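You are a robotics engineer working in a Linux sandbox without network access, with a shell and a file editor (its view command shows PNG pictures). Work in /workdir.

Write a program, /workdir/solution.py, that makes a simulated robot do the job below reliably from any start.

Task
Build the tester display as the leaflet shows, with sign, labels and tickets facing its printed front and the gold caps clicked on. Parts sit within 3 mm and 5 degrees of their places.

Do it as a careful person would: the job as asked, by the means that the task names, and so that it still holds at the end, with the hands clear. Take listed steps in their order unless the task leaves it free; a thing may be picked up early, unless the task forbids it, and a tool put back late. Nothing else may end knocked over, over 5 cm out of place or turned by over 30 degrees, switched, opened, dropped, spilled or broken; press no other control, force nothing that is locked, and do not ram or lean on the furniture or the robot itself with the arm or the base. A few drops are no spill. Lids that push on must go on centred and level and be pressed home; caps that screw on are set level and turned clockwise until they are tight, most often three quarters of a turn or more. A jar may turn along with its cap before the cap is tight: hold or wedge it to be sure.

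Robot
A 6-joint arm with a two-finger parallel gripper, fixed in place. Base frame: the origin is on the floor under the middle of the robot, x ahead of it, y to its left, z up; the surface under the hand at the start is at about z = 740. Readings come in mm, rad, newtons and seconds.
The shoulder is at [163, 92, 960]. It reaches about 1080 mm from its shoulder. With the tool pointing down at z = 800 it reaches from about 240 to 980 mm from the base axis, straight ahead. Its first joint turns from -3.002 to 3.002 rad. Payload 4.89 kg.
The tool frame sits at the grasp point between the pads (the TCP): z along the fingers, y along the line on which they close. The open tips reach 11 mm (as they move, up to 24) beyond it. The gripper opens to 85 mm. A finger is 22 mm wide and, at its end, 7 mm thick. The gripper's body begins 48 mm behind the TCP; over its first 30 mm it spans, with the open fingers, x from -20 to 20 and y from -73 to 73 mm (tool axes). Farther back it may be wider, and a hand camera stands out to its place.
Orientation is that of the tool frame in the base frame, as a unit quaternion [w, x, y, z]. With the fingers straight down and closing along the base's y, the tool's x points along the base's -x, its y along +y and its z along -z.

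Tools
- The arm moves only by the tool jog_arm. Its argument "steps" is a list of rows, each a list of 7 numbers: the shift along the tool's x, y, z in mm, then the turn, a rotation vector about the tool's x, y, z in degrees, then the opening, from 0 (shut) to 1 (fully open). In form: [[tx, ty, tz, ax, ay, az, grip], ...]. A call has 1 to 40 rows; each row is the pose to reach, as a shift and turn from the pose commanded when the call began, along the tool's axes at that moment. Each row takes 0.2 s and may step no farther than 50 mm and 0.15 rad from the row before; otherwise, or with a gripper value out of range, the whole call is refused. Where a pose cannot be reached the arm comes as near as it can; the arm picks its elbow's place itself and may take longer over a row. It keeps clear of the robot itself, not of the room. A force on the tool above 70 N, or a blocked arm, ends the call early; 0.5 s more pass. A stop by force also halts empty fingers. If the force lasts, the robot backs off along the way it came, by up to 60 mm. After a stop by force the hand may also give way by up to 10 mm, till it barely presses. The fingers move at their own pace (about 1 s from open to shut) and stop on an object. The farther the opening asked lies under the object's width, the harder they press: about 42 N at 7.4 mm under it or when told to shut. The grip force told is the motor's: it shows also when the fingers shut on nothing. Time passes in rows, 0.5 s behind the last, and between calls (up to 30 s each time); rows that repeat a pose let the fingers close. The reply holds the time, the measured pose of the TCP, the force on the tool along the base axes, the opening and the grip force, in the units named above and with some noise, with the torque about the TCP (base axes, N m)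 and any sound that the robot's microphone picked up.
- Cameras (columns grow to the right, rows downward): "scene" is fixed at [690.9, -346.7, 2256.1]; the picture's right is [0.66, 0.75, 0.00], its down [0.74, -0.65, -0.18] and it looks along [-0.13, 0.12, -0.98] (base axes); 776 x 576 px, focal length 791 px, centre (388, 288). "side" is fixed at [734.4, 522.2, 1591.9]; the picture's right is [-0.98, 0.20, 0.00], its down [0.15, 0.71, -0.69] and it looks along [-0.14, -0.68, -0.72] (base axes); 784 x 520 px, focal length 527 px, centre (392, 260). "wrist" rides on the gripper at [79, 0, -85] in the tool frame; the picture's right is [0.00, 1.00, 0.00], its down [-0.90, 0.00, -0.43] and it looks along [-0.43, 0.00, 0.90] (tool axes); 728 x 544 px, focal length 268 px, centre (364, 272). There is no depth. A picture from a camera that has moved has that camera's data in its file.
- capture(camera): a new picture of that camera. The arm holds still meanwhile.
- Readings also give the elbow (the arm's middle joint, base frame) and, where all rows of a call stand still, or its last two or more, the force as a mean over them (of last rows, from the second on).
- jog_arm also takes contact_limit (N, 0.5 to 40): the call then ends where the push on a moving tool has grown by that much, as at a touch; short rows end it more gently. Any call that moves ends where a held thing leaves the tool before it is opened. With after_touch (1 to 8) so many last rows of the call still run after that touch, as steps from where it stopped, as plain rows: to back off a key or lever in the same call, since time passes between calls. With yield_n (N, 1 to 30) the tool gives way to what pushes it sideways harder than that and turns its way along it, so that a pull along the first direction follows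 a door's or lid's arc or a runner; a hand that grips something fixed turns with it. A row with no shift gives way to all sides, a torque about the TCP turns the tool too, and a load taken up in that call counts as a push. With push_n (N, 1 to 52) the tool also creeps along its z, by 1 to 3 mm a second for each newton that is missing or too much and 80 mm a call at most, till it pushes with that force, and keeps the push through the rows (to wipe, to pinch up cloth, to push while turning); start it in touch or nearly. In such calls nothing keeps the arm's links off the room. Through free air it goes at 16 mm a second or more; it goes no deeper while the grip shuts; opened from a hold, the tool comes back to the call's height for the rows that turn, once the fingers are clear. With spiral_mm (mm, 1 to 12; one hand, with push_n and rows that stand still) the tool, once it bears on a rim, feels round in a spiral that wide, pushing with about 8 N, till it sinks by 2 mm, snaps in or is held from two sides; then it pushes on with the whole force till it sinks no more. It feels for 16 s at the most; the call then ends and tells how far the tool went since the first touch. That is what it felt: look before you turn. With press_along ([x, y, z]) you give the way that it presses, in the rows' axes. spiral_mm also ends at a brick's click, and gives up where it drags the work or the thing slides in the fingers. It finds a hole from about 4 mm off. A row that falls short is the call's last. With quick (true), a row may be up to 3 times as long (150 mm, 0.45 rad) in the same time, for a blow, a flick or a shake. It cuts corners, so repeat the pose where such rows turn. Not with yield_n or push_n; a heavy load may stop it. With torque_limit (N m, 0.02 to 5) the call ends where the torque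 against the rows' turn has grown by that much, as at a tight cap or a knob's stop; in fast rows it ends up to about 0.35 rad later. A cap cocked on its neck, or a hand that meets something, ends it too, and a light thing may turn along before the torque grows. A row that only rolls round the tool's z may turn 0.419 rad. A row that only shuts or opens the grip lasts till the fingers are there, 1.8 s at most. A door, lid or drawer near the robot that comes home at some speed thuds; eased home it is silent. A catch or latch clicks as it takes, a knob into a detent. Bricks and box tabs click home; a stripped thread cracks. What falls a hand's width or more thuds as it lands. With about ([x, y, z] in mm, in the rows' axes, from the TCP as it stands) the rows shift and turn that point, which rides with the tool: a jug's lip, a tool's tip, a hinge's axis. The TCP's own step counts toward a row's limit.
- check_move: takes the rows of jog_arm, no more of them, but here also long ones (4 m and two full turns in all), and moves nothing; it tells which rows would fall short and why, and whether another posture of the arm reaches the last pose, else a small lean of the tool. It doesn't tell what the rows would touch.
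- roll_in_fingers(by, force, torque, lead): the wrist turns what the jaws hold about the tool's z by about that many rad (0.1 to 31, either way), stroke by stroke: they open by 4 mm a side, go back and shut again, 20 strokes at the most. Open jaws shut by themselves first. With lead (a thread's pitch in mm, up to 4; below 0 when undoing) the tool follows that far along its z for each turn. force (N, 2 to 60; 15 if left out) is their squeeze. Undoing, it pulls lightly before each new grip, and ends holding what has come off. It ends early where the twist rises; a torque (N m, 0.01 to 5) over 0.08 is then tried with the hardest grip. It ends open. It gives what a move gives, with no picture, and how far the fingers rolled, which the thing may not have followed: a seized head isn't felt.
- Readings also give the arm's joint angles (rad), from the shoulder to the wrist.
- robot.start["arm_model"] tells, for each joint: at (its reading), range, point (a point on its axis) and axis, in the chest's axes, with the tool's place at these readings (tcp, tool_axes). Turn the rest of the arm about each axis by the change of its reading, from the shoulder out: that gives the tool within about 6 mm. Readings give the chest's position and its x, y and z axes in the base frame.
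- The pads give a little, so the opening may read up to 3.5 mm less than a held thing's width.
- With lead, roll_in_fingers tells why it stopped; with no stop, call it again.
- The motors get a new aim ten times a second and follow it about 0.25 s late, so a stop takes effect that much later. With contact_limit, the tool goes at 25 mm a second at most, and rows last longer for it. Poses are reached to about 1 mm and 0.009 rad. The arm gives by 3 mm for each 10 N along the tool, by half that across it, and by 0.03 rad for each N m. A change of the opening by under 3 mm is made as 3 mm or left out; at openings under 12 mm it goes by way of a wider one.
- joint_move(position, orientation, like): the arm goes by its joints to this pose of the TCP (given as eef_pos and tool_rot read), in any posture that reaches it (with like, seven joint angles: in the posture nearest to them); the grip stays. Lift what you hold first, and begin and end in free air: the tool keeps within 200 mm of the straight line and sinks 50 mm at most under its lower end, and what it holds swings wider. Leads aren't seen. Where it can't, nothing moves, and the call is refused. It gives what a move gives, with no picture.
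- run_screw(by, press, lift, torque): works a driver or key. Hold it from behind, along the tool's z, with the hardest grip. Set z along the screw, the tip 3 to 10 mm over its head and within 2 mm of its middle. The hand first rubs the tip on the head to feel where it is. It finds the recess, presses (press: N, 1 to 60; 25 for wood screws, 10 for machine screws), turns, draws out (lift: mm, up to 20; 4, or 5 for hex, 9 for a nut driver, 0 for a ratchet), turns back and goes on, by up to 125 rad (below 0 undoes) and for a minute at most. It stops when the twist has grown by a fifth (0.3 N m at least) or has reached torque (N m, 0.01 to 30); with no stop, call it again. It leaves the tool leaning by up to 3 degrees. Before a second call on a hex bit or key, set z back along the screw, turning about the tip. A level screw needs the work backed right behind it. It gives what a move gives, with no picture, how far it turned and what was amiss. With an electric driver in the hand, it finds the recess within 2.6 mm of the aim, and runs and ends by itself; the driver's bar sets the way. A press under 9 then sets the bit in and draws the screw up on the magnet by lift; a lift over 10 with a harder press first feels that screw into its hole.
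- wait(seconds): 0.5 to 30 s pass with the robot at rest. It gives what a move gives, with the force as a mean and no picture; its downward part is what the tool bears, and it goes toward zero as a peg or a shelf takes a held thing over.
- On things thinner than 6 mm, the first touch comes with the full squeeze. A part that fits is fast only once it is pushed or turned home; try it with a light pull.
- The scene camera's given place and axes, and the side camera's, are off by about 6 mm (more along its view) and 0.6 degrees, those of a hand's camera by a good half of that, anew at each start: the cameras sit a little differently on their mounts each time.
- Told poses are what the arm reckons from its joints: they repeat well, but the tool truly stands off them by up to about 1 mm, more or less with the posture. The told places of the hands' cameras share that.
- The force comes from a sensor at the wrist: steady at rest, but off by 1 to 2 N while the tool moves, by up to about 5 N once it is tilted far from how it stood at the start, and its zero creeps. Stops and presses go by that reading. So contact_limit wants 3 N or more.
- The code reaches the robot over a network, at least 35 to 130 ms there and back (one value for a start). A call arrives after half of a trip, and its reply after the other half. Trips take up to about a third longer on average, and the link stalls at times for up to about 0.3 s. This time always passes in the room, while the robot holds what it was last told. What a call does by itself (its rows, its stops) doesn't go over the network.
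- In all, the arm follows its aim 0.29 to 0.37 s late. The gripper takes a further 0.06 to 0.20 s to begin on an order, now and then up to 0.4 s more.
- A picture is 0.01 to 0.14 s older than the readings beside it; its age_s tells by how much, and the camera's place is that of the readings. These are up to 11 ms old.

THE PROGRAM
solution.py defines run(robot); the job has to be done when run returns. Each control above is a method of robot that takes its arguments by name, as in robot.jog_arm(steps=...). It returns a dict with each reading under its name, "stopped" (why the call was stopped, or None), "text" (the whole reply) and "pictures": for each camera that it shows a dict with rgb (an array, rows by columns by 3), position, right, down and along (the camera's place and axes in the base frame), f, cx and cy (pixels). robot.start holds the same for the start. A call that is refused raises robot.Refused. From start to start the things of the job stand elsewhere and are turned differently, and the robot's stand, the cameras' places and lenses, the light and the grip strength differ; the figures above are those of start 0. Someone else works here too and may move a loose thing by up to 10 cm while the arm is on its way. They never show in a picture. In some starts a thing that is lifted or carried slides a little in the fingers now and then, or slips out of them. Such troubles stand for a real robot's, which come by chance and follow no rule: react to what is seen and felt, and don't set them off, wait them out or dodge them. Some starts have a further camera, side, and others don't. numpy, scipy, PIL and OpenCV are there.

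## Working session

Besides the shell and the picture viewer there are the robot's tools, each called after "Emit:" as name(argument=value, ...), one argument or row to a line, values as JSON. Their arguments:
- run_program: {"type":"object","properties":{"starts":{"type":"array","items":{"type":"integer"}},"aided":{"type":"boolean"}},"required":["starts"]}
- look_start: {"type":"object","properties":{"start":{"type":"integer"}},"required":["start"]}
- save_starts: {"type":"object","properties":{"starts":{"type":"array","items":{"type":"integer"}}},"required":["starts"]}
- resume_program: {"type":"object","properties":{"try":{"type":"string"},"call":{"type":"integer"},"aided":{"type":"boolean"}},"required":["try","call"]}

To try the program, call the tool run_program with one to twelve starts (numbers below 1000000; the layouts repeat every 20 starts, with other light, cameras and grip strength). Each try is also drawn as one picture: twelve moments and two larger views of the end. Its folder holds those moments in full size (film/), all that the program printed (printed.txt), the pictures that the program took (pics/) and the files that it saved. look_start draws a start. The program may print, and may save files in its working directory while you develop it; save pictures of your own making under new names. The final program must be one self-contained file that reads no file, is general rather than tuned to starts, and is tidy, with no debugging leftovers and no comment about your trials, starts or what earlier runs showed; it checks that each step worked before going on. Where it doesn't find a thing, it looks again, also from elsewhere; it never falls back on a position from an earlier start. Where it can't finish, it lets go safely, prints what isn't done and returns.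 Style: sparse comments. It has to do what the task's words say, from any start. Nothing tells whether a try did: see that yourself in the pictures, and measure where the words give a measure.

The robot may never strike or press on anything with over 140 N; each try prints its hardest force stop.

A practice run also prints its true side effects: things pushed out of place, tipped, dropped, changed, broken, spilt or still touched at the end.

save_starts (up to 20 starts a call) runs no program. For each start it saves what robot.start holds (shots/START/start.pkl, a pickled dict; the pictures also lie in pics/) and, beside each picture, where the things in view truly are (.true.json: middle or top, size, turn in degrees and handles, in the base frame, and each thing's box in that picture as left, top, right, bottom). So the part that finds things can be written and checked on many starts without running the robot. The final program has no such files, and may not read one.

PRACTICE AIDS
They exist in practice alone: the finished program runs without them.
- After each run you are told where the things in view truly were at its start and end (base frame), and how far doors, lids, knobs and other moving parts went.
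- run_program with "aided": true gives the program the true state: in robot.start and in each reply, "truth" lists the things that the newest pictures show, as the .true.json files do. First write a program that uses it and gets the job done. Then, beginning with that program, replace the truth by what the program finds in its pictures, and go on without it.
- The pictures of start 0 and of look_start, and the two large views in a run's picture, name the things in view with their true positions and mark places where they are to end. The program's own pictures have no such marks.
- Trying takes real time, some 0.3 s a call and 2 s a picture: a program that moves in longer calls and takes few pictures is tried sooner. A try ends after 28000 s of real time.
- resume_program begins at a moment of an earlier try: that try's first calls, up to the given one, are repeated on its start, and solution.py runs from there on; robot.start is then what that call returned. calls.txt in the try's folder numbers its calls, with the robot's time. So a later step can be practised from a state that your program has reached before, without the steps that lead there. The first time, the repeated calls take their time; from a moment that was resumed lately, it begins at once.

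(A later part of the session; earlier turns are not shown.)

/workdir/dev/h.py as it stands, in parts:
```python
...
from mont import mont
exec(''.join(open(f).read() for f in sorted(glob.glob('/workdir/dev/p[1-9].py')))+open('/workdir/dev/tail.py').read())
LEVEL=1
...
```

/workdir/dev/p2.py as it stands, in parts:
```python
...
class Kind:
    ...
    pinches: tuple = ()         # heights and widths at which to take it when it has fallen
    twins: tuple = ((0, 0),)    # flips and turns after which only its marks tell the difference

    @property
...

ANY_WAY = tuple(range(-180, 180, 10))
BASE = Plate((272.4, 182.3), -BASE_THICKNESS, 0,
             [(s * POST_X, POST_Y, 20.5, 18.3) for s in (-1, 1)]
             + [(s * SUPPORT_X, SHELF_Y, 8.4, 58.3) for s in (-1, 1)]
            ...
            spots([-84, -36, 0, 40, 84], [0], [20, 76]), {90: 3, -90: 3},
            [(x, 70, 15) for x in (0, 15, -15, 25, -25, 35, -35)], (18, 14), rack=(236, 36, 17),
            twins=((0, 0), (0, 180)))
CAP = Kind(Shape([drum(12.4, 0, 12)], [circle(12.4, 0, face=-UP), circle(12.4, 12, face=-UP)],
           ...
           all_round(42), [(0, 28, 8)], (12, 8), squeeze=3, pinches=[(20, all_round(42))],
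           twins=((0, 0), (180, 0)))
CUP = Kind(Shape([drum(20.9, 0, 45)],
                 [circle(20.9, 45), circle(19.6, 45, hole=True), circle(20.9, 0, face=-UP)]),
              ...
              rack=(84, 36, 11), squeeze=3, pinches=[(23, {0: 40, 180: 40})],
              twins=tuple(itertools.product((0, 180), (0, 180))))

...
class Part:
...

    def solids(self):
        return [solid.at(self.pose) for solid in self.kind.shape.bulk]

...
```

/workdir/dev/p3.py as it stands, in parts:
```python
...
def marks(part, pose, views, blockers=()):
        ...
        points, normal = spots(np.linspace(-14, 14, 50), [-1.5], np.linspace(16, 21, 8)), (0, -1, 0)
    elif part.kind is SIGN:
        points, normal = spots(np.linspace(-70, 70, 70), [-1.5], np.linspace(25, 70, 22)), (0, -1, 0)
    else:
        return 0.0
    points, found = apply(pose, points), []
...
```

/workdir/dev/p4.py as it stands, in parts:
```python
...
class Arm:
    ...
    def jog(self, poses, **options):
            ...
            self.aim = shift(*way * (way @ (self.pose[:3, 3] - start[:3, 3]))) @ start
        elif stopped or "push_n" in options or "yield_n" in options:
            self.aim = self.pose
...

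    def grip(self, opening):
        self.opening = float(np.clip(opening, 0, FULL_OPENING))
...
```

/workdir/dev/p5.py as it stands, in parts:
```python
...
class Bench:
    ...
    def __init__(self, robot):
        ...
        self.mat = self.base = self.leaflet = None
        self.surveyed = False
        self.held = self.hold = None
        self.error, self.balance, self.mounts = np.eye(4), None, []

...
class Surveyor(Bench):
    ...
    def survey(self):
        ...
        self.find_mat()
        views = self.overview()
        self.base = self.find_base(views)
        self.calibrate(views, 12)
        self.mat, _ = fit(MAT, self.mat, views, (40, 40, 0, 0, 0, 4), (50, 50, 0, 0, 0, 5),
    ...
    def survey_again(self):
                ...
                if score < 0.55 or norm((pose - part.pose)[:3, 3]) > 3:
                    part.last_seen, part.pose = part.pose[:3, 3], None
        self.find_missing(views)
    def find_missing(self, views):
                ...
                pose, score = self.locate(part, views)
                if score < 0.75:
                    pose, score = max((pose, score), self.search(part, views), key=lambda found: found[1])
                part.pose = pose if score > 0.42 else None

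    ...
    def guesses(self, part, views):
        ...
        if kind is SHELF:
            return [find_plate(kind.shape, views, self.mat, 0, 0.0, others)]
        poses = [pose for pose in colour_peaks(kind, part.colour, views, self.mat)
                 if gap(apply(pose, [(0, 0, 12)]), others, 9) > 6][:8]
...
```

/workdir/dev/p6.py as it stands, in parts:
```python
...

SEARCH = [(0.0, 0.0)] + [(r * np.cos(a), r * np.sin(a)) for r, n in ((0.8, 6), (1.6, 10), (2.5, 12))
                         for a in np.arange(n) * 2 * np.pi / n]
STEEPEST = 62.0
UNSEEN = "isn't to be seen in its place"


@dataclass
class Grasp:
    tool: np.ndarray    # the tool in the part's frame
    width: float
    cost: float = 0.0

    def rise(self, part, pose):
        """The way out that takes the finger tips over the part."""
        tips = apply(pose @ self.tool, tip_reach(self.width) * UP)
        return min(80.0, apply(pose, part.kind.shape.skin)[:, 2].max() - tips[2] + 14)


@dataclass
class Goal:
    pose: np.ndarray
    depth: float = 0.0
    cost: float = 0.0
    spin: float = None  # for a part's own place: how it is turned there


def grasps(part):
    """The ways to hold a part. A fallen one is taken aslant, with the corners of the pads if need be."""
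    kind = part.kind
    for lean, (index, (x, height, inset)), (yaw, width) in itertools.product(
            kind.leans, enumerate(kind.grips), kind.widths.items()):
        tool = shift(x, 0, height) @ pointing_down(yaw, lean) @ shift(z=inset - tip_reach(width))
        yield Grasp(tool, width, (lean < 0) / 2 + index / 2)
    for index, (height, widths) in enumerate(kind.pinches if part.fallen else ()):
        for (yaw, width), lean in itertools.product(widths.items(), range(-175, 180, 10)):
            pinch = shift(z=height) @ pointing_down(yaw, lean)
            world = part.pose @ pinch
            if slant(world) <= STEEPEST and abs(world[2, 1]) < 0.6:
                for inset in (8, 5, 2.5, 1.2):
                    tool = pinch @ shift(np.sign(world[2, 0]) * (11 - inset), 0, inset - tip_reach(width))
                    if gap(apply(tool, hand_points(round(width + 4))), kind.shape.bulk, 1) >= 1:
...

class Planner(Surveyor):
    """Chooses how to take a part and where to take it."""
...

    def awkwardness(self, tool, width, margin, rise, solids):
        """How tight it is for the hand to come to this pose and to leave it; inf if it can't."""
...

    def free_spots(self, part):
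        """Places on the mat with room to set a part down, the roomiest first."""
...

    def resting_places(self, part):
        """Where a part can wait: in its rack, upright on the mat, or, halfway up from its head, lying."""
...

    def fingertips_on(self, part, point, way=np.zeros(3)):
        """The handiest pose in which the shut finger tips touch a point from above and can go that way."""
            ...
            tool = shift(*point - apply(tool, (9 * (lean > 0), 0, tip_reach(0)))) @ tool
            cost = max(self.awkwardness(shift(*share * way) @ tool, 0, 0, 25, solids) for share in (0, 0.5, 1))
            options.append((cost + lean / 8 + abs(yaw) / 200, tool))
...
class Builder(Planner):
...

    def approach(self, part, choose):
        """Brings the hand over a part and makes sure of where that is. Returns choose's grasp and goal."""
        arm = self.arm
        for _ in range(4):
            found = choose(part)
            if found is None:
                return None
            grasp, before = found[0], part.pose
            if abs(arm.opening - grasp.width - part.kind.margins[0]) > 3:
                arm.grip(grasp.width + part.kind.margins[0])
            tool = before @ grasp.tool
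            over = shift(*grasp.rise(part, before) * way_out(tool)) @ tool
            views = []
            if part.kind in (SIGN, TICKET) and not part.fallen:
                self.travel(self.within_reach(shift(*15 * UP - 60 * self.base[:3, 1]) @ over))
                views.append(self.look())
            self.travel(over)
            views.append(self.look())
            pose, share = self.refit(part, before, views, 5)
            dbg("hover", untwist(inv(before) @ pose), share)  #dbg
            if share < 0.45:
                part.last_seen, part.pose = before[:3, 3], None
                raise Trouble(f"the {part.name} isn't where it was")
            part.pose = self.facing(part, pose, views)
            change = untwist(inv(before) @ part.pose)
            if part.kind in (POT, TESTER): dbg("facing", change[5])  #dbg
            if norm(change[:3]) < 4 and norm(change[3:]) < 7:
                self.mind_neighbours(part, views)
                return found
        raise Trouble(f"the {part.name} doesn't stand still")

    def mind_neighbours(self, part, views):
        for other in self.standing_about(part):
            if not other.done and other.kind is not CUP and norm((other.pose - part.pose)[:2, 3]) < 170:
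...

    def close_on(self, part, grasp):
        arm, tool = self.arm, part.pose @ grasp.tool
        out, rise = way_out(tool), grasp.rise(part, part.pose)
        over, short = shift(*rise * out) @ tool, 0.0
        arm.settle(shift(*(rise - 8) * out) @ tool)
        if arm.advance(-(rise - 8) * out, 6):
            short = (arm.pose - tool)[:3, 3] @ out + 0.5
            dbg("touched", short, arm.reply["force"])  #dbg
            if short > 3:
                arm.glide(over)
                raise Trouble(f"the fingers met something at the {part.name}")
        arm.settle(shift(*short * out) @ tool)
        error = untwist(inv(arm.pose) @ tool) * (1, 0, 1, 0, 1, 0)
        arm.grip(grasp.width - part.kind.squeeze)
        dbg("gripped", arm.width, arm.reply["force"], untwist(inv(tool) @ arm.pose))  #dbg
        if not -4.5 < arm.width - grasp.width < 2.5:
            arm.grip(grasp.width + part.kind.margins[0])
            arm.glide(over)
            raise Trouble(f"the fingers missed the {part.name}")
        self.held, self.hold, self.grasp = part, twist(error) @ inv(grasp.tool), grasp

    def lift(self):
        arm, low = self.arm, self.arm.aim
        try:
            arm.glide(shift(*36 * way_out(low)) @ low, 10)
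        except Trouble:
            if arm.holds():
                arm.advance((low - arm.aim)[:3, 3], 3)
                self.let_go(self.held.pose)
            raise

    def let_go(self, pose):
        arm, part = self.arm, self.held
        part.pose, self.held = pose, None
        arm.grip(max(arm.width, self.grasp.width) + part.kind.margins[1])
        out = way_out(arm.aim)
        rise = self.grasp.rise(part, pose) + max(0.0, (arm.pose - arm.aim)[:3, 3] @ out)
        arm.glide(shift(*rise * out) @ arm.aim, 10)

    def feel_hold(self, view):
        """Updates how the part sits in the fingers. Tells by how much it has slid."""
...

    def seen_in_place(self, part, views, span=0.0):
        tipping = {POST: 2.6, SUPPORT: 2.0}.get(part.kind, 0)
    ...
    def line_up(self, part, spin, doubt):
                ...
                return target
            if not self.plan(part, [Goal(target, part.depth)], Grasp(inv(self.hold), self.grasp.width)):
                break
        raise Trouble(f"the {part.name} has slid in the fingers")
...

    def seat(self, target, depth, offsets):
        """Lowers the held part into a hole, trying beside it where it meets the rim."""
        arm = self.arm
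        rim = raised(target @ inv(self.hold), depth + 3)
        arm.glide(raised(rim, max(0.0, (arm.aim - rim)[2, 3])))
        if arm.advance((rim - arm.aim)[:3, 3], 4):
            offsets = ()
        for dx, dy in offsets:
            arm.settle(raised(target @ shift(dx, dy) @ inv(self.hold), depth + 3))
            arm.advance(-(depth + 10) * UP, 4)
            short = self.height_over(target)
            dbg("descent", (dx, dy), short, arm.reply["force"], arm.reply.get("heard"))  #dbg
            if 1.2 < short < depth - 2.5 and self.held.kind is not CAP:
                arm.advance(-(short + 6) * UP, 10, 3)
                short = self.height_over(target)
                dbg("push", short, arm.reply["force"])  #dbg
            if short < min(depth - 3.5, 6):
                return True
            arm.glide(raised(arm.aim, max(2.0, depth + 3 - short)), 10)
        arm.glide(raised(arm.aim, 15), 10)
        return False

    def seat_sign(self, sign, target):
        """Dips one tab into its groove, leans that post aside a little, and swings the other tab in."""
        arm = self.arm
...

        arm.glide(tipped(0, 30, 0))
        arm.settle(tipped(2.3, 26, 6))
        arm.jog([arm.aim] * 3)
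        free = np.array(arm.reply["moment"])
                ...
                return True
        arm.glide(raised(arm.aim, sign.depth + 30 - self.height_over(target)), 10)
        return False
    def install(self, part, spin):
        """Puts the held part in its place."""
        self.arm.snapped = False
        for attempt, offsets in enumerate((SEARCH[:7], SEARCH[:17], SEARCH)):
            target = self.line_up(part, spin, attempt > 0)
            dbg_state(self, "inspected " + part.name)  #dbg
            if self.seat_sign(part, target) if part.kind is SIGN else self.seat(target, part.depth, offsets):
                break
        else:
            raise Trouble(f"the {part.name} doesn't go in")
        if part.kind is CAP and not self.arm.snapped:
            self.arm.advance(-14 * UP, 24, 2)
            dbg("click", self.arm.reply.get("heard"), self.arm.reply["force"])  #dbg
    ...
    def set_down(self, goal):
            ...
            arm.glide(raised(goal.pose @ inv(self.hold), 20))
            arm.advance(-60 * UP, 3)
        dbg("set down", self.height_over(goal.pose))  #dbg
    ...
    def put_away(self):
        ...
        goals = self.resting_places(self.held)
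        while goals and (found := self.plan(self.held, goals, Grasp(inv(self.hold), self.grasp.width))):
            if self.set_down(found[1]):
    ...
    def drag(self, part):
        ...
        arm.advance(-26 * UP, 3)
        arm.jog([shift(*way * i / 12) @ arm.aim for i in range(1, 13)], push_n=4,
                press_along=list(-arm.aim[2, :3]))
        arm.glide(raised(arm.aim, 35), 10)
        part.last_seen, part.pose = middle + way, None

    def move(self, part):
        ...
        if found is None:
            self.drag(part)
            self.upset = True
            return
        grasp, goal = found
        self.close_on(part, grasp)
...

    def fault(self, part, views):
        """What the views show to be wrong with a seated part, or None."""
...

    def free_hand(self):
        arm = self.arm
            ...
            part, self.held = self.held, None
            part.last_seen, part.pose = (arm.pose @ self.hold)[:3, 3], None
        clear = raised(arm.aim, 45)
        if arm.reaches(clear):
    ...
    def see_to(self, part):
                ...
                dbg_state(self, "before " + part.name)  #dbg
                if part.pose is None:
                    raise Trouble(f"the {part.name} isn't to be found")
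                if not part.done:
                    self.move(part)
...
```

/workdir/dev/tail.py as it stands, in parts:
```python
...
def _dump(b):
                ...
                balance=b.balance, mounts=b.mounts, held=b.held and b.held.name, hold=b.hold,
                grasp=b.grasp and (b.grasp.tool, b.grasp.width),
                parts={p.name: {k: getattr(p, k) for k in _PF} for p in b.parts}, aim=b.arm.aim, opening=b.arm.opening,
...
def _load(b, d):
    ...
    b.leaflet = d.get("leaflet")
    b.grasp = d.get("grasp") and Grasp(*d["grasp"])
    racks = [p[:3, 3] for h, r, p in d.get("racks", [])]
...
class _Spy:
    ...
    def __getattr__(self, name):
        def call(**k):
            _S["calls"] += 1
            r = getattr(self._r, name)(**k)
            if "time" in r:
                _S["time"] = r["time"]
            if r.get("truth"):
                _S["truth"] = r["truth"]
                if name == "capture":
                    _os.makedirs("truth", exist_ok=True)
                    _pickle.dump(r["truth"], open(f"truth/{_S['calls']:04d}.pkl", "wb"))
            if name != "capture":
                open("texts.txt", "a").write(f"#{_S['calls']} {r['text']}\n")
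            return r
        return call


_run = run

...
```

```bash
cd /workdir && mkdir -p dev/old2 && cp dev/p?.py dev/old2/ && python3 - <<'E'
def sub(f,*pairs):
    s=open(f).read()
    for a,b in pairs:
        assert s.count(a)==1,(f,a,s.count(a))
        s=s.replace(a,b)
    open(f,'w').write(s)
def between_(f,a,b,new):
    s=open(f).read(); i=s.index(a); j=s.index(b,i); open(f,'w').write(s[:i]+new+s[j:])

sub('dev/p2.py',
("""    twins: tuple = ((0, 0),)    # flips and turns after which only its marks tell the difference
""","""    twins: tuple = ((0, 0),)    # flips and turns after which it looks much the same
    plain: float = 0.65         # the share of its outline that a good view bears out at least
"""),
("""rack=(236, 36, 17),
            twins=((0, 0), (0, 180)))""","""rack=(236, 36, 17),
            twins=FOUR_WAYS)"""),
("""              twins=tuple(itertools.product((0, 180), (0, 180))))""","""              twins=FOUR_WAYS)"""),
("""ANY_WAY = tuple(range(-180, 180, 10))
""","""ANY_WAY = tuple(range(-180, 180, 10))
FOUR_WAYS = tuple(itertools.product((0, 180), (0, 180)))
"""),
("""           twins=((0, 0), (180, 0)))
CUP""","""           twins=((0, 0), (180, 0)), plain=0.5)
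CUP"""),
("""           twins=((0, 0), (180, 0)))
TICKET""","""           twins=((0, 0), (180, 0)), plain=0.5)
TICKET"""),
)
sub('dev/p4.py',
("""    def grip(self, opening):""","""    def press(self, force, way=np.zeros(3)):
        \"\"\"Pushes down with a force while it shifts by way, and comes up again.\"\"\"
        self.jog([shift(*way * i / 12) @ self.aim for i in range(1, 13)], push_n=force,
                 press_along=[float(-c) for c in self.aim[2, :3]])
        self.jog(between(self.aim, raised(self.aim, 20 + 0.6 * force), 15, 5))
        self.aim = self.pose

    def grip(self, opening):"""),
("""        elif stopped or "push_n" in options or "yield_n" in options:""","""        elif stopped:"""),
)
sub('dev/p5.py',
("""        views = self.overview()
        try:
            self.follow_base(views)""","""        views = self.overview(next(self.asides))
        try:
            self.follow_base(views)"""),
("""        self.surveyed = False
        self.held = self.hold = None
""","""        self.surveyed, self.asides = False, itertools.cycle((0, 70, -50, 130))
        self.held = self.hold = None
"""),
("""                if score < 0.75:
                    pose, score = max((pose, score), self.search(part, views), key=lambda found: found[1])
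""","""                if score < 0.75:
                    pose, score = max((pose, score), self.search(part, views), key=lambda found: found[1])
"""),
("""            return [find_plate(kind.shape, views, self.mat, 0, 0.0, others)]
""","""            levels = (0, BASE_THICKNESS) if self.surveyed else (0,)
            return [find_plate(kind.shape, views, self.mat, level, 0.0, others) for level in levels]
"""),
)

between_('dev/p6.py','SEARCH = [','class Planner','''SEARCH = [(0.0, 0.0)] + [(r * np.cos(a), r * np.sin(a)) for r, n in ((0.8, 6), (1.6, 10), (2.5, 12))
                         for a in np.arange(n) * 2 * np.pi / n]
STEEPEST = 62.0
SIGN_STAND = shift(y=-13.5)
UNSEEN, UNCLICKED = "isn't to be seen in its place", "hasn't clicked"


@dataclass
class Grasp:
    tool: np.ndarray            # the tool in the part's frame
    width: float
    opening: float
    cost: float = 0.0
    entry: np.ndarray = None    # the tool as its fingers begin to shut

    def __post_init__(self):
        self.entry = self.tool if self.entry is None else self.entry


@dataclass
class Goal:
    pose: np.ndarray
    depth: float = 0.0
    cost: float = 0.0
    spin: float = None  # for a part's own place: how it is turned there


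def rise_over(part, pose, tool):
    """The way out that takes the finger tips over the part."""
    tips = apply(tool, tip_reach(50) * UP)
    return float(np.clip(apply(pose, part.kind.shape.skin)[:, 2].max() - tips[2] + 12, 20, 80))


def grasps(part):
    """The ways to hold a part. A fallen one is taken aslant, with the corners of the pads if need be."""
    kind, margin = part.kind, part.kind.margins[0]
    for lean, (index, (x, height, inset)), (yaw, width) in itertools.product(
            kind.leans, enumerate(kind.grips), kind.widths.items()):
        tool = shift(x, 0, height) @ pointing_down(yaw, lean) @ shift(z=inset - tip_reach(width))
        yield Grasp(tool, width, width + margin, (lean < 0) / 2 + index / 2)
    for index, (height, widths) in enumerate(kind.pinches if part.fallen else ()):
        for (yaw, width), lean in itertools.product(widths.items(), range(-175, 180, 10)):
            pinch = shift(z=height) @ pointing_down(yaw, lean)
            world = part.pose @ pinch
            if slant(world) <= STEEPEST and abs(world[2, 1]) < 0.6:
                for inset in (8, 5, 2.5, 1.2):
                    tool = pinch @ shift(np.sign(world[2, 0]) * (11 - inset), 0, inset - tip_reach(width))
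                    if gap(apply(tool, hand_points(round(width + 4))), kind.shape.bulk, 1) >= 1:
                        yield Grasp(tool, width, width + margin, index + (8 - inset) / 2)
    if kind is SIGN and part.fallen:
        yield from flat_sign_grasps(np.sign(part.pose[2, 1]))


def flat_sign_grasps(back_up):
    """One finger reaches under the sign's top edge, or the fingers pinch one of its tabs edge to edge."""
    for yaw, x, roll, opening in itertools.product((90, -90), (0, 25, -25, 50, -50), (20, 35, 45, 55), (31, 21)):
        sine, cosine = np.sin(np.radians(roll)), np.cos(np.radians(roll))
        inset = (opening / 2 - 3 - 1.5 * cosine) / sine
        top, hand = shift(x, 0, SIGN.shape.height), pointing_down(yaw) @ shift(z=-tip_reach(3))
        entry = top @ shift(z=-min(inset, 25)) @ turn(x=-back_up * roll) @ hand
        depth = min(inset, 25) * cosine - 1.5 * sine
        yield Grasp(top @ shift(z=-depth) @ hand, 3, opening, 4 + abs(x) / 20 + 60 / depth, entry)
    for end, yaw, inset in itertools.product((-1, 1), (90, -90), (5, 2.5, 1.2)):
        tool = shift(end * 105.5, 0, 29) @ turn(x=-back_up * 90) @ pointing_down(yaw)
        yield Grasp(tool @ shift(z=inset - tip_reach(58)), 58, 70, (8 - inset) / 2)


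''')
between_('dev/p6.py','    def awkwardness(','    def free_spots','''    def awkwardness(self, tool, width, opening, rise, solids):
        """How tight it is for the hand to come to this pose and to leave it; inf if it can't."""
        stations = [shift(*h * way_out(tool)) @ tool for h in np.linspace(0, rise, 2 + int(rise / 22))]
        if not all(map(self.arm.reaches, (stations[0], stations[-1]))):
            return np.inf
        floors = self.floors() + [BASE.solids[0].at(self.base)]
        if gap(apply(tool, hand_points(round(width))), floors, 0.25) < 0.25:
            return np.inf
        room = 9.0
        for station in stations:
            room = self.clearance(station, opening, solids, room)
            if room < 1.2:
                return np.inf
        return 30 / room - 30 / 9 + 150 * max(0, self.arm.posture(stations[-1])[0] - 0.95)

    def plan(self, part, goals, choice=None):
        """The handiest grasp that is clear both at the part and at one of the goals, with that goal."""
        held = part is self.held
        choice = choice or ([Grasp(inv(self.hold), self.grasp.width, 0)] if held else list(grasps(part)))
        solids, known = self.obstacles(part), {}
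        first = part.pose @ np.array([grasp.entry for grasp in choice])
        last = np.array([goal.pose for goal in goals])[:, None] @ np.array([grasp.tool for grasp in choice])
        costs = np.degrees(np.arccos(np.clip(-last[..., :3, 1] @ self.base[:3, 0], -1, 1))) / 90
        costs += [grasp.cost for grasp in choice]
        costs += [[goal.cost + norm(untwist(inv(part.pose) @ goal.pose)[3:]) / 200] for goal in goals]
        for ends in [last] if held else [first, last]:
            angles = slant(ends)
            costs += np.where(angles > STEEPEST, np.inf, angles / 16 + (angles / 40) ** 2)
            costs += 6 * ends[..., 2, 1] ** 2

        def tightness(pose, tool, width, opening, least):
            key = (np.rint(tool * 20).astype(int).tobytes(), width, opening)
            if key not in known:
                known[key] = self.awkwardness(tool, width, opening, max(least, rise_over(part, pose, tool)), solids)
            return known[key]

        best, lowest = None, np.inf
        for i, j in zip(*np.unravel_index(np.argsort(costs, None), costs.shape)):
            goal, grasp, cost = goals[i], choice[j], costs[i, j]
            if cost >= lowest:
                break
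            if not held:
                cost += tightness(part.pose, first[j], grasp.width, grasp.opening, 0)
            if cost < lowest:
                tool = raised(last[i, j], min(goal.depth / 2, 4) * part.fallen)
                cost += tightness(goal.pose, tool, grasp.width, grasp.width + part.kind.margins[1], goal.depth + 18)
            if cost < lowest:
                best, lowest = (grasp, goal), cost
        if best: dbg("plan", part.name, "width", best[0].width, "slants", slant(part.pose @ best[0].entry), slant(best[1].pose @ best[0].tool), "yaw", yaw_and_swing(inv(self.base) @ best[1].pose @ best[0].tool)[0], "goal", best[1].spin, untwist(inv(self.mat) @ best[1].pose).round(), lowest)  #dbg
        else: dbg("no plan", part.name, len(goals))  #dbg
        return best

''')
between_('dev/p6.py','    def resting_places(','    def fingertips_on','''    def ledges(self, sign):
        """Where the fallen sign can lie on the base with room for a finger under its top edge."""
        back_up, solids, goals = np.sign(sign.pose[2, 1]), self.obstacles(sign), []
        scoops = [grasp for grasp in flat_sign_grasps(back_up) if grasp.opening == 31]
        lying = shift(z=1.5) @ turn(x=90) @ turn(z=90 - 90 * back_up) @ shift(z=20 - SIGN.shape.height)
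        sides = (0, BASE.size[1]), (90, BASE.size[0]), (-90, BASE.size[0])
        for (yaw, across), along in itertools.product(sides, range(-60, 61, 20)):
            pose = self.base @ turn(z=yaw) @ shift(along, -across / 2) @ lying
            cost = min(grasp.cost + self.awkwardness(pose @ grasp.entry, 3, grasp.opening, 25, solids)
                       for grasp in scoops if slant(pose @ grasp.entry) < STEEPEST)
            goals.append(Goal(pose, 0, cost + abs(along) / 30))
        return goals

    def resting_places(self, part):
        """Where a part can wait: in its rack, upright on the mat, or, halfway up from its head, lying."""
        kind = part.kind
        goals = self.ledges(part) if kind is SIGN and part.fallen else []
        if part.home is not None:
            goals += [Goal(part.home @ turn(z=spin), kind.rack[2] - RACK_FLOOR, spin / 90) for spin in (0, 180)]
        lying = raised(turn(x=-90), kind.shape.skin[:, 1].max()) @ shift(*-kind.shape.middle)
        for (rank, spot), yaw in itertools.product(enumerate(self.free_spots(part)), range(-180, 180, 30)):
            cost = 4 + rank + abs(yaw) / (100 if part.fallen else 15)
            goals.append(Goal(spot @ turn(z=yaw), 0, cost + 20 * (kind in (SIGN, TICKET))))
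            if tilt(part.pose) > 115:
                goals.append(Goal(spot @ turn(z=yaw) @ lying, 0, cost + 10))
        racks, others = self.racks(), self.things(part, BASE)
        base = [BASE.solids[0].at(self.base)]
        return [goal for goal in goals if gap(skin := apply(goal.pose, kind.shape.skin), others, 1) >= 1
                and (goal.depth or gap(skin, others + racks, 4) >= 4 and gap(skin + 5 * UP, base, 4) >= 4)]

    def next_move(self, part):
        """A grasp and a goal: the part's own place or, failing that, one from which it is handier to take."""
        found = None
        if part.kind is SIGN and tilt(part.pose) > 8:
            found = self.plan(part, [Goal(self.base @ SIGN_STAND, spin=0)])
        elif not (part.fallen and part.kind.round):
            found = self.plan(part, [Goal(self.target(part) @ turn(z=spin), part.depth, spin=spin)
                                     for spin in part.kind.spins])
        goals = [] if found else self.resting_places(part)
        return self.plan(part, goals) if goals else found

''')
between_('dev/p6.py','    def approach(','    def mind_neighbours','''    def approach(self, part, choose):
        """Brings the hand over a part and makes sure of where that is. Returns choose's grasp and goal."""
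        arm = self.arm
        for _ in range(4):
            found = choose(part)
            if found is None:
                return None
            grasp, before = found[0], part.pose
            if abs(arm.opening - grasp.opening) > 3:
                arm.grip(grasp.opening)
            tool = before @ grasp.entry
            over = shift(*rise_over(part, before, tool) * way_out(tool)) @ tool
            views = []
            if part.kind in (SIGN, TICKET) and not part.fallen:
                self.travel(self.within_reach(shift(*15 * UP - 60 * self.base[:3, 1]) @ over))
                views.append(self.look())
            self.travel(over)
            views.append(self.look())
            pose, share = self.refit(part, before, views, 5)
            dbg("hover", untwist(inv(before) @ pose), share)  #dbg
            if share < (0.45 if part.doubted else part.kind.plain):
                part.doubted = True
                part.lose()
                raise Trouble(f"the {part.name} isn't where it was")
            part.pose = self.facing(part, pose, views)
            change = untwist(inv(before) @ part.pose)
            if part.kind in (POT, TESTER): dbg("facing", change[5])  #dbg
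            if norm(change[:3]) < 4 and norm(change[3:]) < 7:
                self.mind_neighbours(part, views)
                return found
        raise Trouble(f"the {part.name} doesn't stand still")

''')
between_('dev/p6.py','    def close_on(','    def seen_in_place','''    def close_on(self, part, grasp):
        arm, tool = self.arm, part.pose @ grasp.entry
        out, rise = way_out(tool), rise_over(part, part.pose, tool)
        over, short = shift(*rise * out) @ tool, 0.0
        arm.settle(shift(*(rise - 8) * out) @ tool)
        if arm.advance(-(rise - 8) * out, 6):
            short = (arm.pose - tool)[:3, 3] @ out + 0.5
            dbg("touched", short, arm.reply["force"])  #dbg
            if short > 3:
                arm.glide(over)
                raise Trouble(f"the fingers met something at the {part.name}")
        arm.settle(shift(*short * out) @ tool)
        error = untwist(inv(arm.pose) @ tool) * (1, 0, 1, 0, 1, 0)
        arm.grip(grasp.width - part.kind.squeeze)
        dbg("gripped", arm.width, arm.reply["force"], untwist(inv(tool) @ arm.pose))  #dbg
        widest = grasp.width + 2.5 if grasp.entry is grasp.tool else grasp.opening - 3
        if not max(1.2, grasp.width - 4.5) < arm.width < widest:
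            arm.grip(grasp.opening)
            arm.glide(over)
            raise Trouble(f"the fingers missed the {part.name}")
        self.held, self.hold, self.grasp = part, twist(error) @ inv(grasp.tool), grasp

    def lift(self):
        arm, low = self.arm, self.arm.aim
        way = 36 * way_out(low) if self.grasp.entry is self.grasp.tool else 80 * UP
        try:
            arm.glide(shift(*way) @ low, 10)
        except Trouble:
            if arm.holds():
                arm.advance((low - arm.aim)[:3, 3], 3)
                self.let_go(self.held.pose)
            raise

    def let_go(self, pose):
        arm, part = self.arm, self.held
        part.pose, self.held = pose, None
        arm.grip(max(arm.width, self.grasp.width) + part.kind.margins[1])
        out = way_out(arm.aim)
        rise = rise_over(part, pose, arm.pose) + max(0.0, (arm.pose - arm.aim)[:3, 3] @ out)
        arm.glide(shift(*rise * out) @ arm.aim, 10)

    def feel_hold(self, view):
        """Updates how the part sits in the fingers. Tells by how much it has slid."""
        part, before = self.held, view.tool @ self.hold
        shape, tips = part.kind.shape, tip_reach(self.arm.width)
        up, across = way_out(view.tool), view.tool[:3, 1]
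        axes = frame(np.c_[np.cross(across, up), across, up], apply(view.tool, (tips - 10) * UP))
        pads = apply(view.tool, spots((-10, 0, 10), [0], tips - np.arange(1, 37, 5)))
        swing = 0.4 if slant(view.tool) < 25 or part.kind is SIGN else 2.0

        def tried(penalty, drop, span, loose):
            pose, share = fit(shape, shift(*-drop * up) @ before, [view], span, loose, axes)
            share *= shape.distance(apply(inv(pose), pads)).min() < 0
            return share * min(1.0, 0.5 + colour_share(part, pose, [view])) - penalty, share, pose

        found = [tried(0, 0, np.zeros(6), (0.6, 0.4, 0.6, 0.4, swing, 0.4))]
        found += [tried(0.05 + abs(drop) / 400, drop, (0, 0, 4, 0, 0, 0), (0.6, 0.4, 4, 0.4, swing, 0.4))
                  for drop in (-4, 4, 12, 20, 28)]
        found.append(tried(0.3 / (1 + swing / 2), 0, (6, 0, 12, 0, 6 + 6 * swing, 0), (9, 0.4, 9, 0.4, 15, 0.4)))
        _, share, pose = max(found, key=lambda f: f[0])
        dbg("in hand", untwist(inv(axes) @ pose @ inv(before) @ axes), [f[0] for f in found], self.arm.width)  #dbg
        if share < 0.35 or not -4.5 < self.arm.width - self.grasp.width < 2.5:
            raise Trouble(f"the {part.name} isn't in the fingers as it should be")
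        self.hold, part.pose = inv(view.tool) @ pose, pose
        change = untwist(inv(before) @ pose)
        return max(norm(change[:3]), norm(change[3:5]))

    def regrip_sign(self):
        """Stands the held sign on the base, where it levels itself, and takes hold of it anew."""
        arm, sign, stand, old = self.arm, self.held, self.base @ SIGN_STAND, self.grasp
        self.hold = inv(old.tool)
        self.travel(raised(stand @ old.tool, 55))
        arm.advance(-70 * UP, 7, 3)
        dbg("sign stands", self.height_over(stand), arm.reply["force"], arm.reply["moment"])  #dbg
        sign.pose = stand
        choice = [grasp for grasp in grasps(sign) if grasp.tool[:3, 1] @ old.tool[:3, 1] > 0]
        found = self.plan(sign, [Goal(self.target(sign), sign.depth)], choice)
        self.grasp = found[0] if found else choice[0]
        arm.grip(13)
        arm.settle(stand @ self.grasp.tool)
        arm.grip(0)
        view = self.look()
        pose, share = fit(SIGN.shape, stand @ inv(self.grasp.tool) @ inv(stand) @ view.tool @ inv(self.grasp.tool)
                          if False else stand, [view], (7, 0, 0, 0, 0, 0), (7, 0.6, 0.4, 0.6, 0.2, 0.4), stand @ shift(z=65))
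        dbg("regripped", untwist(inv(stand) @ pose), share, arm.width)  #dbg
        self.hold = inv(view.tool) @ pose
        self.lift()

''')
sub('dev/p6.py',("""fit(SIGN.shape, stand @ inv(self.grasp.tool) @ inv(stand) @ view.tool @ inv(self.grasp.tool)
                          if False else stand, [view], (7, 0, 0, 0, 0, 0), (7, 0.6, 0.4, 0.6, 0.2, 0.4), stand @ shift(z=65))""",
"""fit(SIGN.shape, stand, [view], (7, 0, 0, 0, 0, 0), (7, 0.6, 0.4, 0.6, 0.2, 0.4),
                          stand @ shift(z=65))"""),
("""            if not self.plan(part, [Goal(target, part.depth)], Grasp(inv(self.hold), self.grasp.width)):
                break""","""            if part.kind is SIGN:
                self.regrip_sign()
            elif not self.plan(part, [Goal(target, part.depth)]):
                break"""),
("self.plan(self.held, goals, Grasp(inv(self.hold), self.grasp.width))","self.plan(self.held, goals)"),
("""        arm.glide(tipped(0, 30, 0))
        arm.settle(tipped(2.3, 26, 6))
""","""        arm.glide(raised(arm.aim, 24))
        arm.glide(tipped(0, 42, 0))
        arm.settle(tipped(2.3, 40, 6))
"""),
("arm.glide(raised(arm.aim, sign.depth + 30 - self.height_over(target)), 10)","arm.glide(raised(arm.aim, sign.depth + 45 - self.height_over(target)), 10)"),
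("""        for attempt, offsets in enumerate((SEARCH[:7], SEARCH[:17], SEARCH)):
            target""","""        for attempt, offsets in enumerate((SEARCH[:7], SEARCH[:17], SEARCH)):
            if part.kind is SIGN and (attempt or tilt(part.pose) > 8):
                self.regrip_sign()
            target"""),
("""        arm.jog([shift(*way * i / 12) @ arm.aim for i in range(1, 13)], push_n=4,
                press_along=list(-arm.aim[2, :3]))
        arm.glide(raised(arm.aim, 35), 10)
""","""        arm.press(4, way)
"""),
("""        arm.snapped = False
        for force in (32, 50):
            if not arm.snapped:
                arm.settle(raised(on_top, 6))
                arm.advance(-12 * UP, 4, 3)
                arm.jog([arm.aim] * 10, push_n=force, press_along=list(-arm.aim[2, :3]))
                dbg("top press", arm.reply.get("heard"), arm.reply["force"], untwist(inv(on_top) @ arm.pose))  #dbg
                arm.glide(raised(on_top, 22), 10)
        cap.clicked = arm.snapped
""","""        arm.snapped = False
        for force in (32, 50):
            if not cap.clicked:
                arm.settle(raised(on_top, 6))
                arm.advance(-12 * UP, 4, 3)
                arm.press(force)
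                cap.clicked = arm.snapped
                dbg("top press", force, cap.clicked, untwist(inv(on_top) @ arm.pose))  #dbg
"""),
("cost = max(self.awkwardness(shift(*share * way) @ tool, 0, 0, 25, solids)","cost = max(self.awkwardness(shift(*share * way) @ tool, 0, 0, 25, solids)"),
)
between_('dev/p6.py','    def seat(self','    def seat_sign','''    def seat(self, target, depth, offsets):
        """Lowers the held part into a hole, trying beside it where it meets the rim."""
        arm, kind, rim = self.arm, self.held.kind, depth
        above = raised(target @ inv(self.hold), rim + 3)
        arm.glide(raised(above, max(0.0, (arm.aim - above)[2, 3])))
        if arm.advance((above - arm.aim)[:3, 3], 4):
            offsets = ()
        for dx, dy in offsets:
            arm.settle(raised(target @ shift(dx, dy) @ inv(self.hold), rim + 3))
            arm.advance(-(depth + 10) * UP, 4, 1.5 if kind.squeeze < 5 else 3)
            sunk = rim - self.height_over(target)
            dbg("descent", (dx, dy), depth - sunk, arm.reply["force"], arm.reply.get("heard"))  #dbg
            if 2.5 < sunk < depth - 1.2 and kind is not CAP:
                arm.advance(-(depth - sunk + 6) * UP, 10, 2)
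                sunk = rim - self.height_over(target)
                dbg("push", depth - sunk, arm.reply["force"])  #dbg
            if sunk > max(3.5, depth - 6):
                return True
            arm.glide(raised(arm.aim, max(0.0, sunk) + 3), 10)
            rim -= sunk * (abs(sunk) < 2.5)
        arm.glide(raised(arm.aim, 15), 10)
        return False

''')
between_('dev/p6.py','    def fault(self','    def free_hand','''    def fault(self, part, views, enough=0.45):
        """What the views show to be wrong with a seated part, or None."""
        pose, share = self.seen_in_place(part, views, 1.5)
        if share < enough:
            dbg("UNSEEN", part.name, share)  #dbg
            return UNSEEN
        part.pose = self.facing(part, pose, views)
        off = inv(self.base @ part.place) @ part.pose
        dbg("SEEN", part.name, untwist(off), share, len(views))  #dbg
        if part.kind is CAP and not part.clicked:
            return UNCLICKED
        if norm(apply(off, part.kind.shape.middle) - part.kind.shape.middle) > 2.4 or tilt(off) > 3.5:
            return "isn't quite in its place"
        if part.kind.spins is not ANY_WAY and min(abs(wrap(heading(off) - s)) for s in part.kind.spins) > 3:
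            return "doesn't face the front"
        return None

    def examine(self, part):
        """A seated part's fault, going by a glance or, if that leaves a doubt, by views from three sides."""
        if part.kind is not SIGN:
            fault = self.fault(part, [self.look()], part.kind.plain + 0.05)
            if fault in (None, UNCLICKED):
                return fault
        middle = apply(part.pose, part.kind.shape.middle)
        views = self.look_from([(middle, 130 + part.kind.shape.radius, yaw, 35) for yaw in (-45, 0, 45)])
        self.follow_base(views)
        return self.fault(part, views)

    def mend(self, part, fault):
        sign = self.part_of(SIGN)
        if fault is UNCLICKED:
            self.press_cap(part)
        elif part.kind in (POST, SIGN, CAP) and sign.done and fault is not UNSEEN:
            self.straighten(sign)
        elif not any(other.done and part in other.hosts for other in self.parts) and not part.clicked:
            part.done = False
            if fault is UNSEEN:
                part.lose()

''')
sub('dev/p6.py',("""            part.last_seen, part.pose = (arm.pose @ self.hold)[:3, 3], None
""","""            part.lose(arm.pose @ self.hold)
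"""),
("""        part.last_seen, part.pose = middle + way, None
""","""        part.lose(shift(*way) @ part.pose)
"""),
("""            self.drag(part)
            self.upset = True
            return
""","""            return self.drag(part)
"""))
sub('dev/p5.py',("part.last_seen, part.pose = part.pose[:3, 3], None","part.lose()"))
sub('dev/p2.py',("""    def solids(self):
        return [solid.at(self.pose)""","""    def lose(self, pose=None):
        self.last_seen = apply(self.pose if pose is None else pose, self.kind.shape.middle)
        self.pose = None

    def solids(self):
        return [solid.at(self.pose)"""))
sub('dev/tail.py',("grasp=b.grasp and (b.grasp.tool, b.grasp.width),","grasp=b.grasp and (b.grasp.tool, b.grasp.width, b.grasp.opening),"),
('b.grasp = d.get("grasp") and Grasp(*d["grasp"])','b.grasp = d.get("grasp") and Grasp(*(*d["grasp"], 40)[:3])'))
E
grep -n "\.rise(\|self.held.pose" dev/p6.py; sed -n '/def see_to/,/def front_views/p' dev/p6.py | head -5
```

```text
285:                self.let_go(self.held.pose)
    def see_to(self, part):
        """Works at a part until it sits in its place and looks right, as far as that can be done."""
        mended = 0
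        for _ in range(14):
            try:
```

```bash
cd /workdir && cat > dev/ed.py <<'E'
def sub(f,*pairs):
    s=open(f).read()
    for a,b in pairs:
        assert s.count(a)==1,(f,a,s.count(a))
        s=s.replace(a,b)
    open(f,'w').write(s)
def span(f,a,b,new):
    s=open(f).read(); i=s.index(a); j=s.index(b,i); open(f,'w').write(s[:i]+new+s[j:])
E
python3 - <<'E'
exec(open('/workdir/dev/ed.py').read())
sub('dev/p6.py',
("tips = apply(tool, tip_reach(50) * UP)","tips = apply(tool, tip_reach(0) * UP)"),
("""        self.hold = inv(old.tool)
        self.travel""","""        self.travel"""),
("arm.advance(-60 * UP, 3)","arm.advance(-34 * UP, 3, 3)"),
("""        sign = self.part_of(SIGN)
        if fault is UNCLICKED:""","""        sign = self.part_of(SIGN)
        pinned = any(other.done and (part in other.hosts or other.kind is CAP and part is sign)
                     for other in self.parts)
        if fault is UNCLICKED:"""),
("elif not any(other.done and part in other.hosts for other in self.parts) and not part.clicked:","elif not pinned and not part.clicked:"),
("""        mended = 0
        for _ in range(14):
""","""        mended = unfound = 0
        for _ in range(14):
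"""),
("""                if part.pose is None:
                    raise Trouble(f"the {part.name} isn't to be found")
""","""                unfound = (unfound + 1) * (part.pose is None)
                if unfound == 4:
                    break
                if unfound:
                    raise Trouble(f"the {part.name} isn't to be found")
"""),
)
sub('dev/tail.py',
("""            _S["calls"] += 1
            r = getattr(self._r, name)(**k)
""","""            _S["calls"] += 1
            b, todo = _S.get("builder"), _S.get("inject", [])
            hit = [t for t in todo if b and b.held and t[0] == b.held.name]
            if hit and name == "jog_arm" and len(k["steps"]) >= 8 and any(f.name == "travel" for f in _tb.extract_stack()):
                todo.remove(hit[0])
                rows, g = k["steps"], k["steps"][0][6]
                n = max(1, min(len(rows) - 2, int(hit[0][1] * len(rows))))
                wide = min(1.0, (b.arm.width + 12) / 85)
                self._r.jog_arm(steps=rows[:n] + [row[:6] + [wide] for row in rows[n:n + 2]])
                r = dict(self._r.jog_arm(steps=[[0, 0, 0, 0, 0, 0, wide]] * 3 + [[0, 0, 0, 0, 0, 0, g]]), stopped="injected drop")
                _S["calls"] += 1
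                dbg("INJECTED", hit[0][0], untwist(inv(b.mat) @ b.arm.pose))
                return r
            r = getattr(self._r, name)(**k)
"""),
("""    _S["start"] = dict(robot.start)
""","""    _S["start"] = dict(robot.start)
    _S["inject"] = list(INJECT.get(int(_os.getcwd().split("start")[-1]), []))
    if INJECT:
        see_to = Builder.see_to

        def lenient(self, part):
            try:
                see_to(self, part)
            except Trouble as t:
                dbg("GAVE UP", t)
                if any(part in other.hosts for other in self.parts):
                    raise
        Builder.see_to = lenient
"""),
("_run = run\n","_run = run\nINJECT = {}\n"),
)
E
cat > dev/inject1.py <<'E'
INJECT = {
 1: [("left post", .3), ("left cap", .5), ("green pot", .5), ("green ticket", .5)],
 2: [("sign", .15), ("steel cup", .5), ("blue ticket", .2)],
 3: [("sign", .6), ("pink tester", .5), ("brown ticket", .8)],
 4: [("right post", .7), ("left support", .4), ("teal tester", .8), ("blue pot", .8)],
 5: [("right cap", .85), ("shelf", .3), ("steel cup", .8)],
 6: [("sign", .9), ("shelf", .8), ("brown pot", .2), ("green ticket", .85)],
}
E
cat > dev/build.sh <<'E'
#!/bin/bash
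# [INJ=file] build.sh [clean | statefile]
cd /workdir
if [ "$1" = clean ]; then cat dev/p[1-9].py | grep -v '#dbg$' > solution.py
else cat dev/p[1-9].py dev/tail.py $INJ > solution.py
  if [ -n "$1" ]; then echo "RESUME = '$(realpath $1)'" >> solution.py; else echo "RESUME = None" >> solution.py; fi
fi
python3 -m py_compile solution.py && wc -l solution.py
E
INJ=dev/inject1.py dev/build.sh; python3 -m pyflakes solution.py 2>&1 | head
cat > /tmp/e.py <<'E'
exec(open('dev/h.py').read())
for r in ('18/0','18/7','18/14','18/28'):
    b=bench_of(r,'before_left_post'); 
    v0=views_of(r,0,40)[:9]
    for v in v0: v.camera=v.told@b.error
    b.leaflet=find_leaflet(v0,b.mat)
    for p in b.parts[:2]: p.pose=b.base@p.place; p.done=True
    s=b.P['sign']
    for name,pose in (('base up',b.base@shift(0,-20,1.5)@turn(z=20)@turn(x=-90)@shift(z=-44)),('home flat',s.home@shift(0,70,-11.5)@turn(z=10)@turn(x=90)@shift(z=-44))):
        s.pose=pose; t=time.time(); print(r,name); f=b.next_move(s)
        if f and f[1].spin is None:
            s.pose=f[1].pose; f=b.next_move(s)
        if f: print('   opening',f[0].opening,'cost',round(f[0].cost,1),f'{time.time()-t:.1f}s')
E
python3 /tmp/e.py
```

```text
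2231 solution.py
python3.13: No module named pyflakes
leaflet 0.46 [325.62 249.34  -9.     0.     0.     2.  ]
18/0 base up
no plan sign 1
plan sign width 58 slants 0.00 0.00 yaw 0.00 goal None [-74.   5.  28. -69. -69.  69.] 20.57
plan sign width 3 slants 35.00 0.00 yaw -90.00 goal 0 [-6. 52. 26. -0.  0. -0.] 19.20
   opening 31 cost 12.7 3.2s
18/0 home flat
no plan sign 1
no plan sign 11
leaflet 0.49 [366.9  223.59  -9.     0.    -0.    -1.  ]
18/7 base up
no plan sign 1
plan sign width 58 slants 0.00 0.00 yaw 0.00 goal None [-74.   3.  28. -70. -69.  69.] 21.31
plan sign width 3 slants 35.00 0.00 yaw -90.00 goal 0 [-5. 49. 26. -0.  0. -1.] 19.20
   opening 31 cost 12.7 3.0s
18/7 home flat
no plan sign 1
no plan sign 11
leaflet 0.50 [344.12 177.94  -9.     0.     0.     2.  ]
18/14 base up
no plan sign 1
plan sign width 58 slants 0.00 0.00 yaw 90.00 goal None [  54.   42.   28.   -0. -127.  127.] 23.40
plan sign width 3 slants 35.00 0.00 yaw -90.00 goal 0 [-6. 52. 26. -0. -0. -0.] 19.50
   opening 31 cost 12.7 2.5s
18/14 home flat
no plan sign 1
no plan sign 11
leaflet 0.43 [276.48 215.43  -9.     0.     0.    -3.  ]
18/28 base up
no plan sign 1
plan sign width 58 slants 0.00 0.00 yaw 90.00 goal None [  54.   42.   28.   -0. -127.  127.] 24.17
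plan sign width 3 slants 35.00 0.00 yaw -90.00 goal 0 [-6. 52. 26. -0. -0. -0.] 20.19
   opening 31 cost 12.7 1.8s
18/28 home flat
no plan sign 1
no plan sign 11
```

```bash
cd /workdir && cat > /tmp/e.py <<'E'
exec(open('dev/h.py').read())
for r in ('18/0','18/7','18/14','18/28'):
    b=bench_of(r,'before_left_post'); 
    v0=views_of(r,0,40)[:9]
    for v in v0: v.camera=v.told@b.error
    b.leaflet=find_leaflet(v0,b.mat)
    for p in b.parts[:2]: p.pose=b.base@p.place; p.done=True
    s=b.P['sign']
    s.pose=s.home@shift(0,70,-11.5)@turn(z=10)@turn(x=90)@shift(z=-44)
    print(r,untwist(inv(b.mat)@s.home),untwist(inv(b.mat)@s.pose))
    for g in grasps(s):
        if g.width==58 and g.cost>3:
            t=s.pose@g.entry
            print('  ',apply(inv(b.mat),t[:3,3]),round(b.arm.posture(t)[0],3),round(gap(apply(t,hand_points(58)),b.floors(),9),2),round(b.clearance(t,70,b.obstacles(s),9),1))
    print(len(b.free_spots(s)), [round(g.cost) if g.cost<99 else 'x' for g in b.ledges(s)])
E
python3 /tmp/e.py
```

```text
leaflet 0.46 [325.62 249.34  -9.     0.     0.     2.  ]
18/0 [-306.21  124.82    3.29   -0.      0.     -0.17] [-313.51  238.17   -8.21   89.76    7.72    7.72]
   [-412.51  191.59    9.88] 1.011 -3.41 -0.2
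   [-412.51  191.59    9.88] 1.011 -3.41 -0.2
   [-204.61  227.61    9.88] 0.896 -0.41 -20.5
   [-204.61  227.61    9.88] 0.896 -0.41 -20.5
0 [13, 'x', 'x', 'x', 'x', 'x', 'x', 11, 11, 9, 9, 10, 12, 13, 12, 11, 9, 8, 9, 9, 11]
leaflet 0.49 [366.9  223.59  -9.     0.    -0.    -1.  ]
18/7 [-304.6   126.91    3.22   -0.      0.     -1.09] [-310.09  240.37   -8.28   89.8     7.      7.  ]
   [-409.83  195.37    9.81] 1.061 -3.48 -0.2
   [-409.83  195.37    9.81] 1.061 -3.48 -0.2
   [-201.37  228.06    9.81] 0.953 -0.48 -21.6
   [-201.37  228.06    9.81] 0.953 -0.48 -21.6
0 [12, 12, 11, 10, 11, 12, 12, 12, 14, 17, 19, 'x', 15, 16, 13, 12, 10, 8, 9, 11, 12]
leaflet 0.50 [344.12 177.94  -9.     0.     0.     2.  ]
18/14 [-306.65  124.66    3.88   -0.     -0.     -0.12] [-314.06  238.     -7.62   89.76    7.76    7.76]
   [-413.01  191.32   10.47] 1.146 -2.82 -0.2
   [-413.01  191.32   10.47] 1.146 -2.82 -0.2
   [-205.14  227.54   10.47] 1.036 0.18 -19.3
   [-205.14  227.54   10.47] 1.036 0.18 -19.3
0 [13, 12, 11, 11, 11, 12, 13, 12, 12, 12, 11, 19, 17, 14, 20, 17, 16, 13, 13, 13, 15]
leaflet 0.43 [276.48 215.43  -9.     0.     0.    -3.  ]
18/28 [-306.51  125.75    3.15   -0.     -0.     -0.18] [-313.8   239.11   -8.35   89.76    7.71    7.71]
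   [-412.8   192.53    9.74] 1.233 -3.55 -0.2
   [-412.8   192.53    9.74] 1.233 -3.55 -0.2
   [-204.9   228.53    9.74] 1.12 -0.55 -17.3
   [-204.9   228.53    9.74] 1.12 -0.55 -17.3
0 ['x', 24, 19, 15, 14, 13, 13, 12, 14, 10, 9, 10, 12, 13, 'x', 'x', 'x', 'x', 21, 19, 18]
```

```bash
cd /workdir && cat > /tmp/e.py <<'E'
exec(open('dev/h.py').read())
for r in ('18/0',):
    b=bench_of(r,'before_left_post'); 
    v0=views_of(r,0,40)[:9]
    for v in v0: v.camera=v.told@b.error
    b.leaflet=find_leaflet(v0,b.mat)
    for p in b.parts[:2]: p.pose=b.base@p.place; p.done=True
    s=b.P['sign']
    s.pose=s.home@shift(0,70,-11.5)@turn(z=10)@turn(x=90)@shift(z=-44)
    for g in grasps(s):
        if g.width==58 and g.cost>3:
            t=s.pose@g.entry
            for o in b.obstacles(s):
                a=o.distance(apply(t,hand_points(70))).min(); w=o.distance(b.arm.posture(t)[2])-52
                if min(a,w.min())<5: print(apply(inv(b.mat),o.pose[:3,3]),o.half,round(a,1),w.round())
            print(apply(inv(b.mat),b.arm.posture(t)[2]).round(), b.arm.length,b.arm.wrist,b.arm.offset)
            print()
E
python3 /tmp/e.py | tail -30
```

```text
 [-385.  150.  252.]
 [-346.   92.  252.]
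 [-301.  146.  252.]
 [-246.  183.  252.]
 [-229.  194.  252.]
 [-207.  125.  249.]
 [-168.   67.  245.]] 242.06164 100.03616999999998 133.99747650665523

[-113.19  136.24  113.  ] [ 10.   9. 105.] 57.5 [ 76.  29.   1. -16.  25.  43.  51. 101.]
[-113.19  136.24  222.5 ] [3.1 3.1 4.5] 88.5 [ 82.  35.   4. -21.  31.  50.  53. 105.]
[[-205.  228.  272.]
 [-187.  181.  252.]
 [-162.  115.  252.]
 [-107.  158.  252.]
 [ -44.  181.  252.]
 [ -25.  188.  252.]
 [ -22.  121.  281.]
 [   1.   62.  310.]] 242.06164 100.03616999999998 133.99747650665523

[-113.19  136.24  113.  ] [ 10.   9. 105.] 57.5 [ 76.  29.   1. -16.  25.  43.  51. 101.]
[-113.19  136.24  222.5 ] [3.1 3.1 4.5] 88.5 [ 82.  35.   4. -21.  31.  50.  53. 105.]
[[-205.  228.  272.]
 [-187.  181.  252.]
 [-162.  115.  252.]
 [-107.  158.  252.]
 [ -44.  181.  252.]
 [ -25.  188.  252.]
 [ -22.  121.  281.]
 [   1.   62.  310.]] 242.06164 100.03616999999998 133.99747650665523
```

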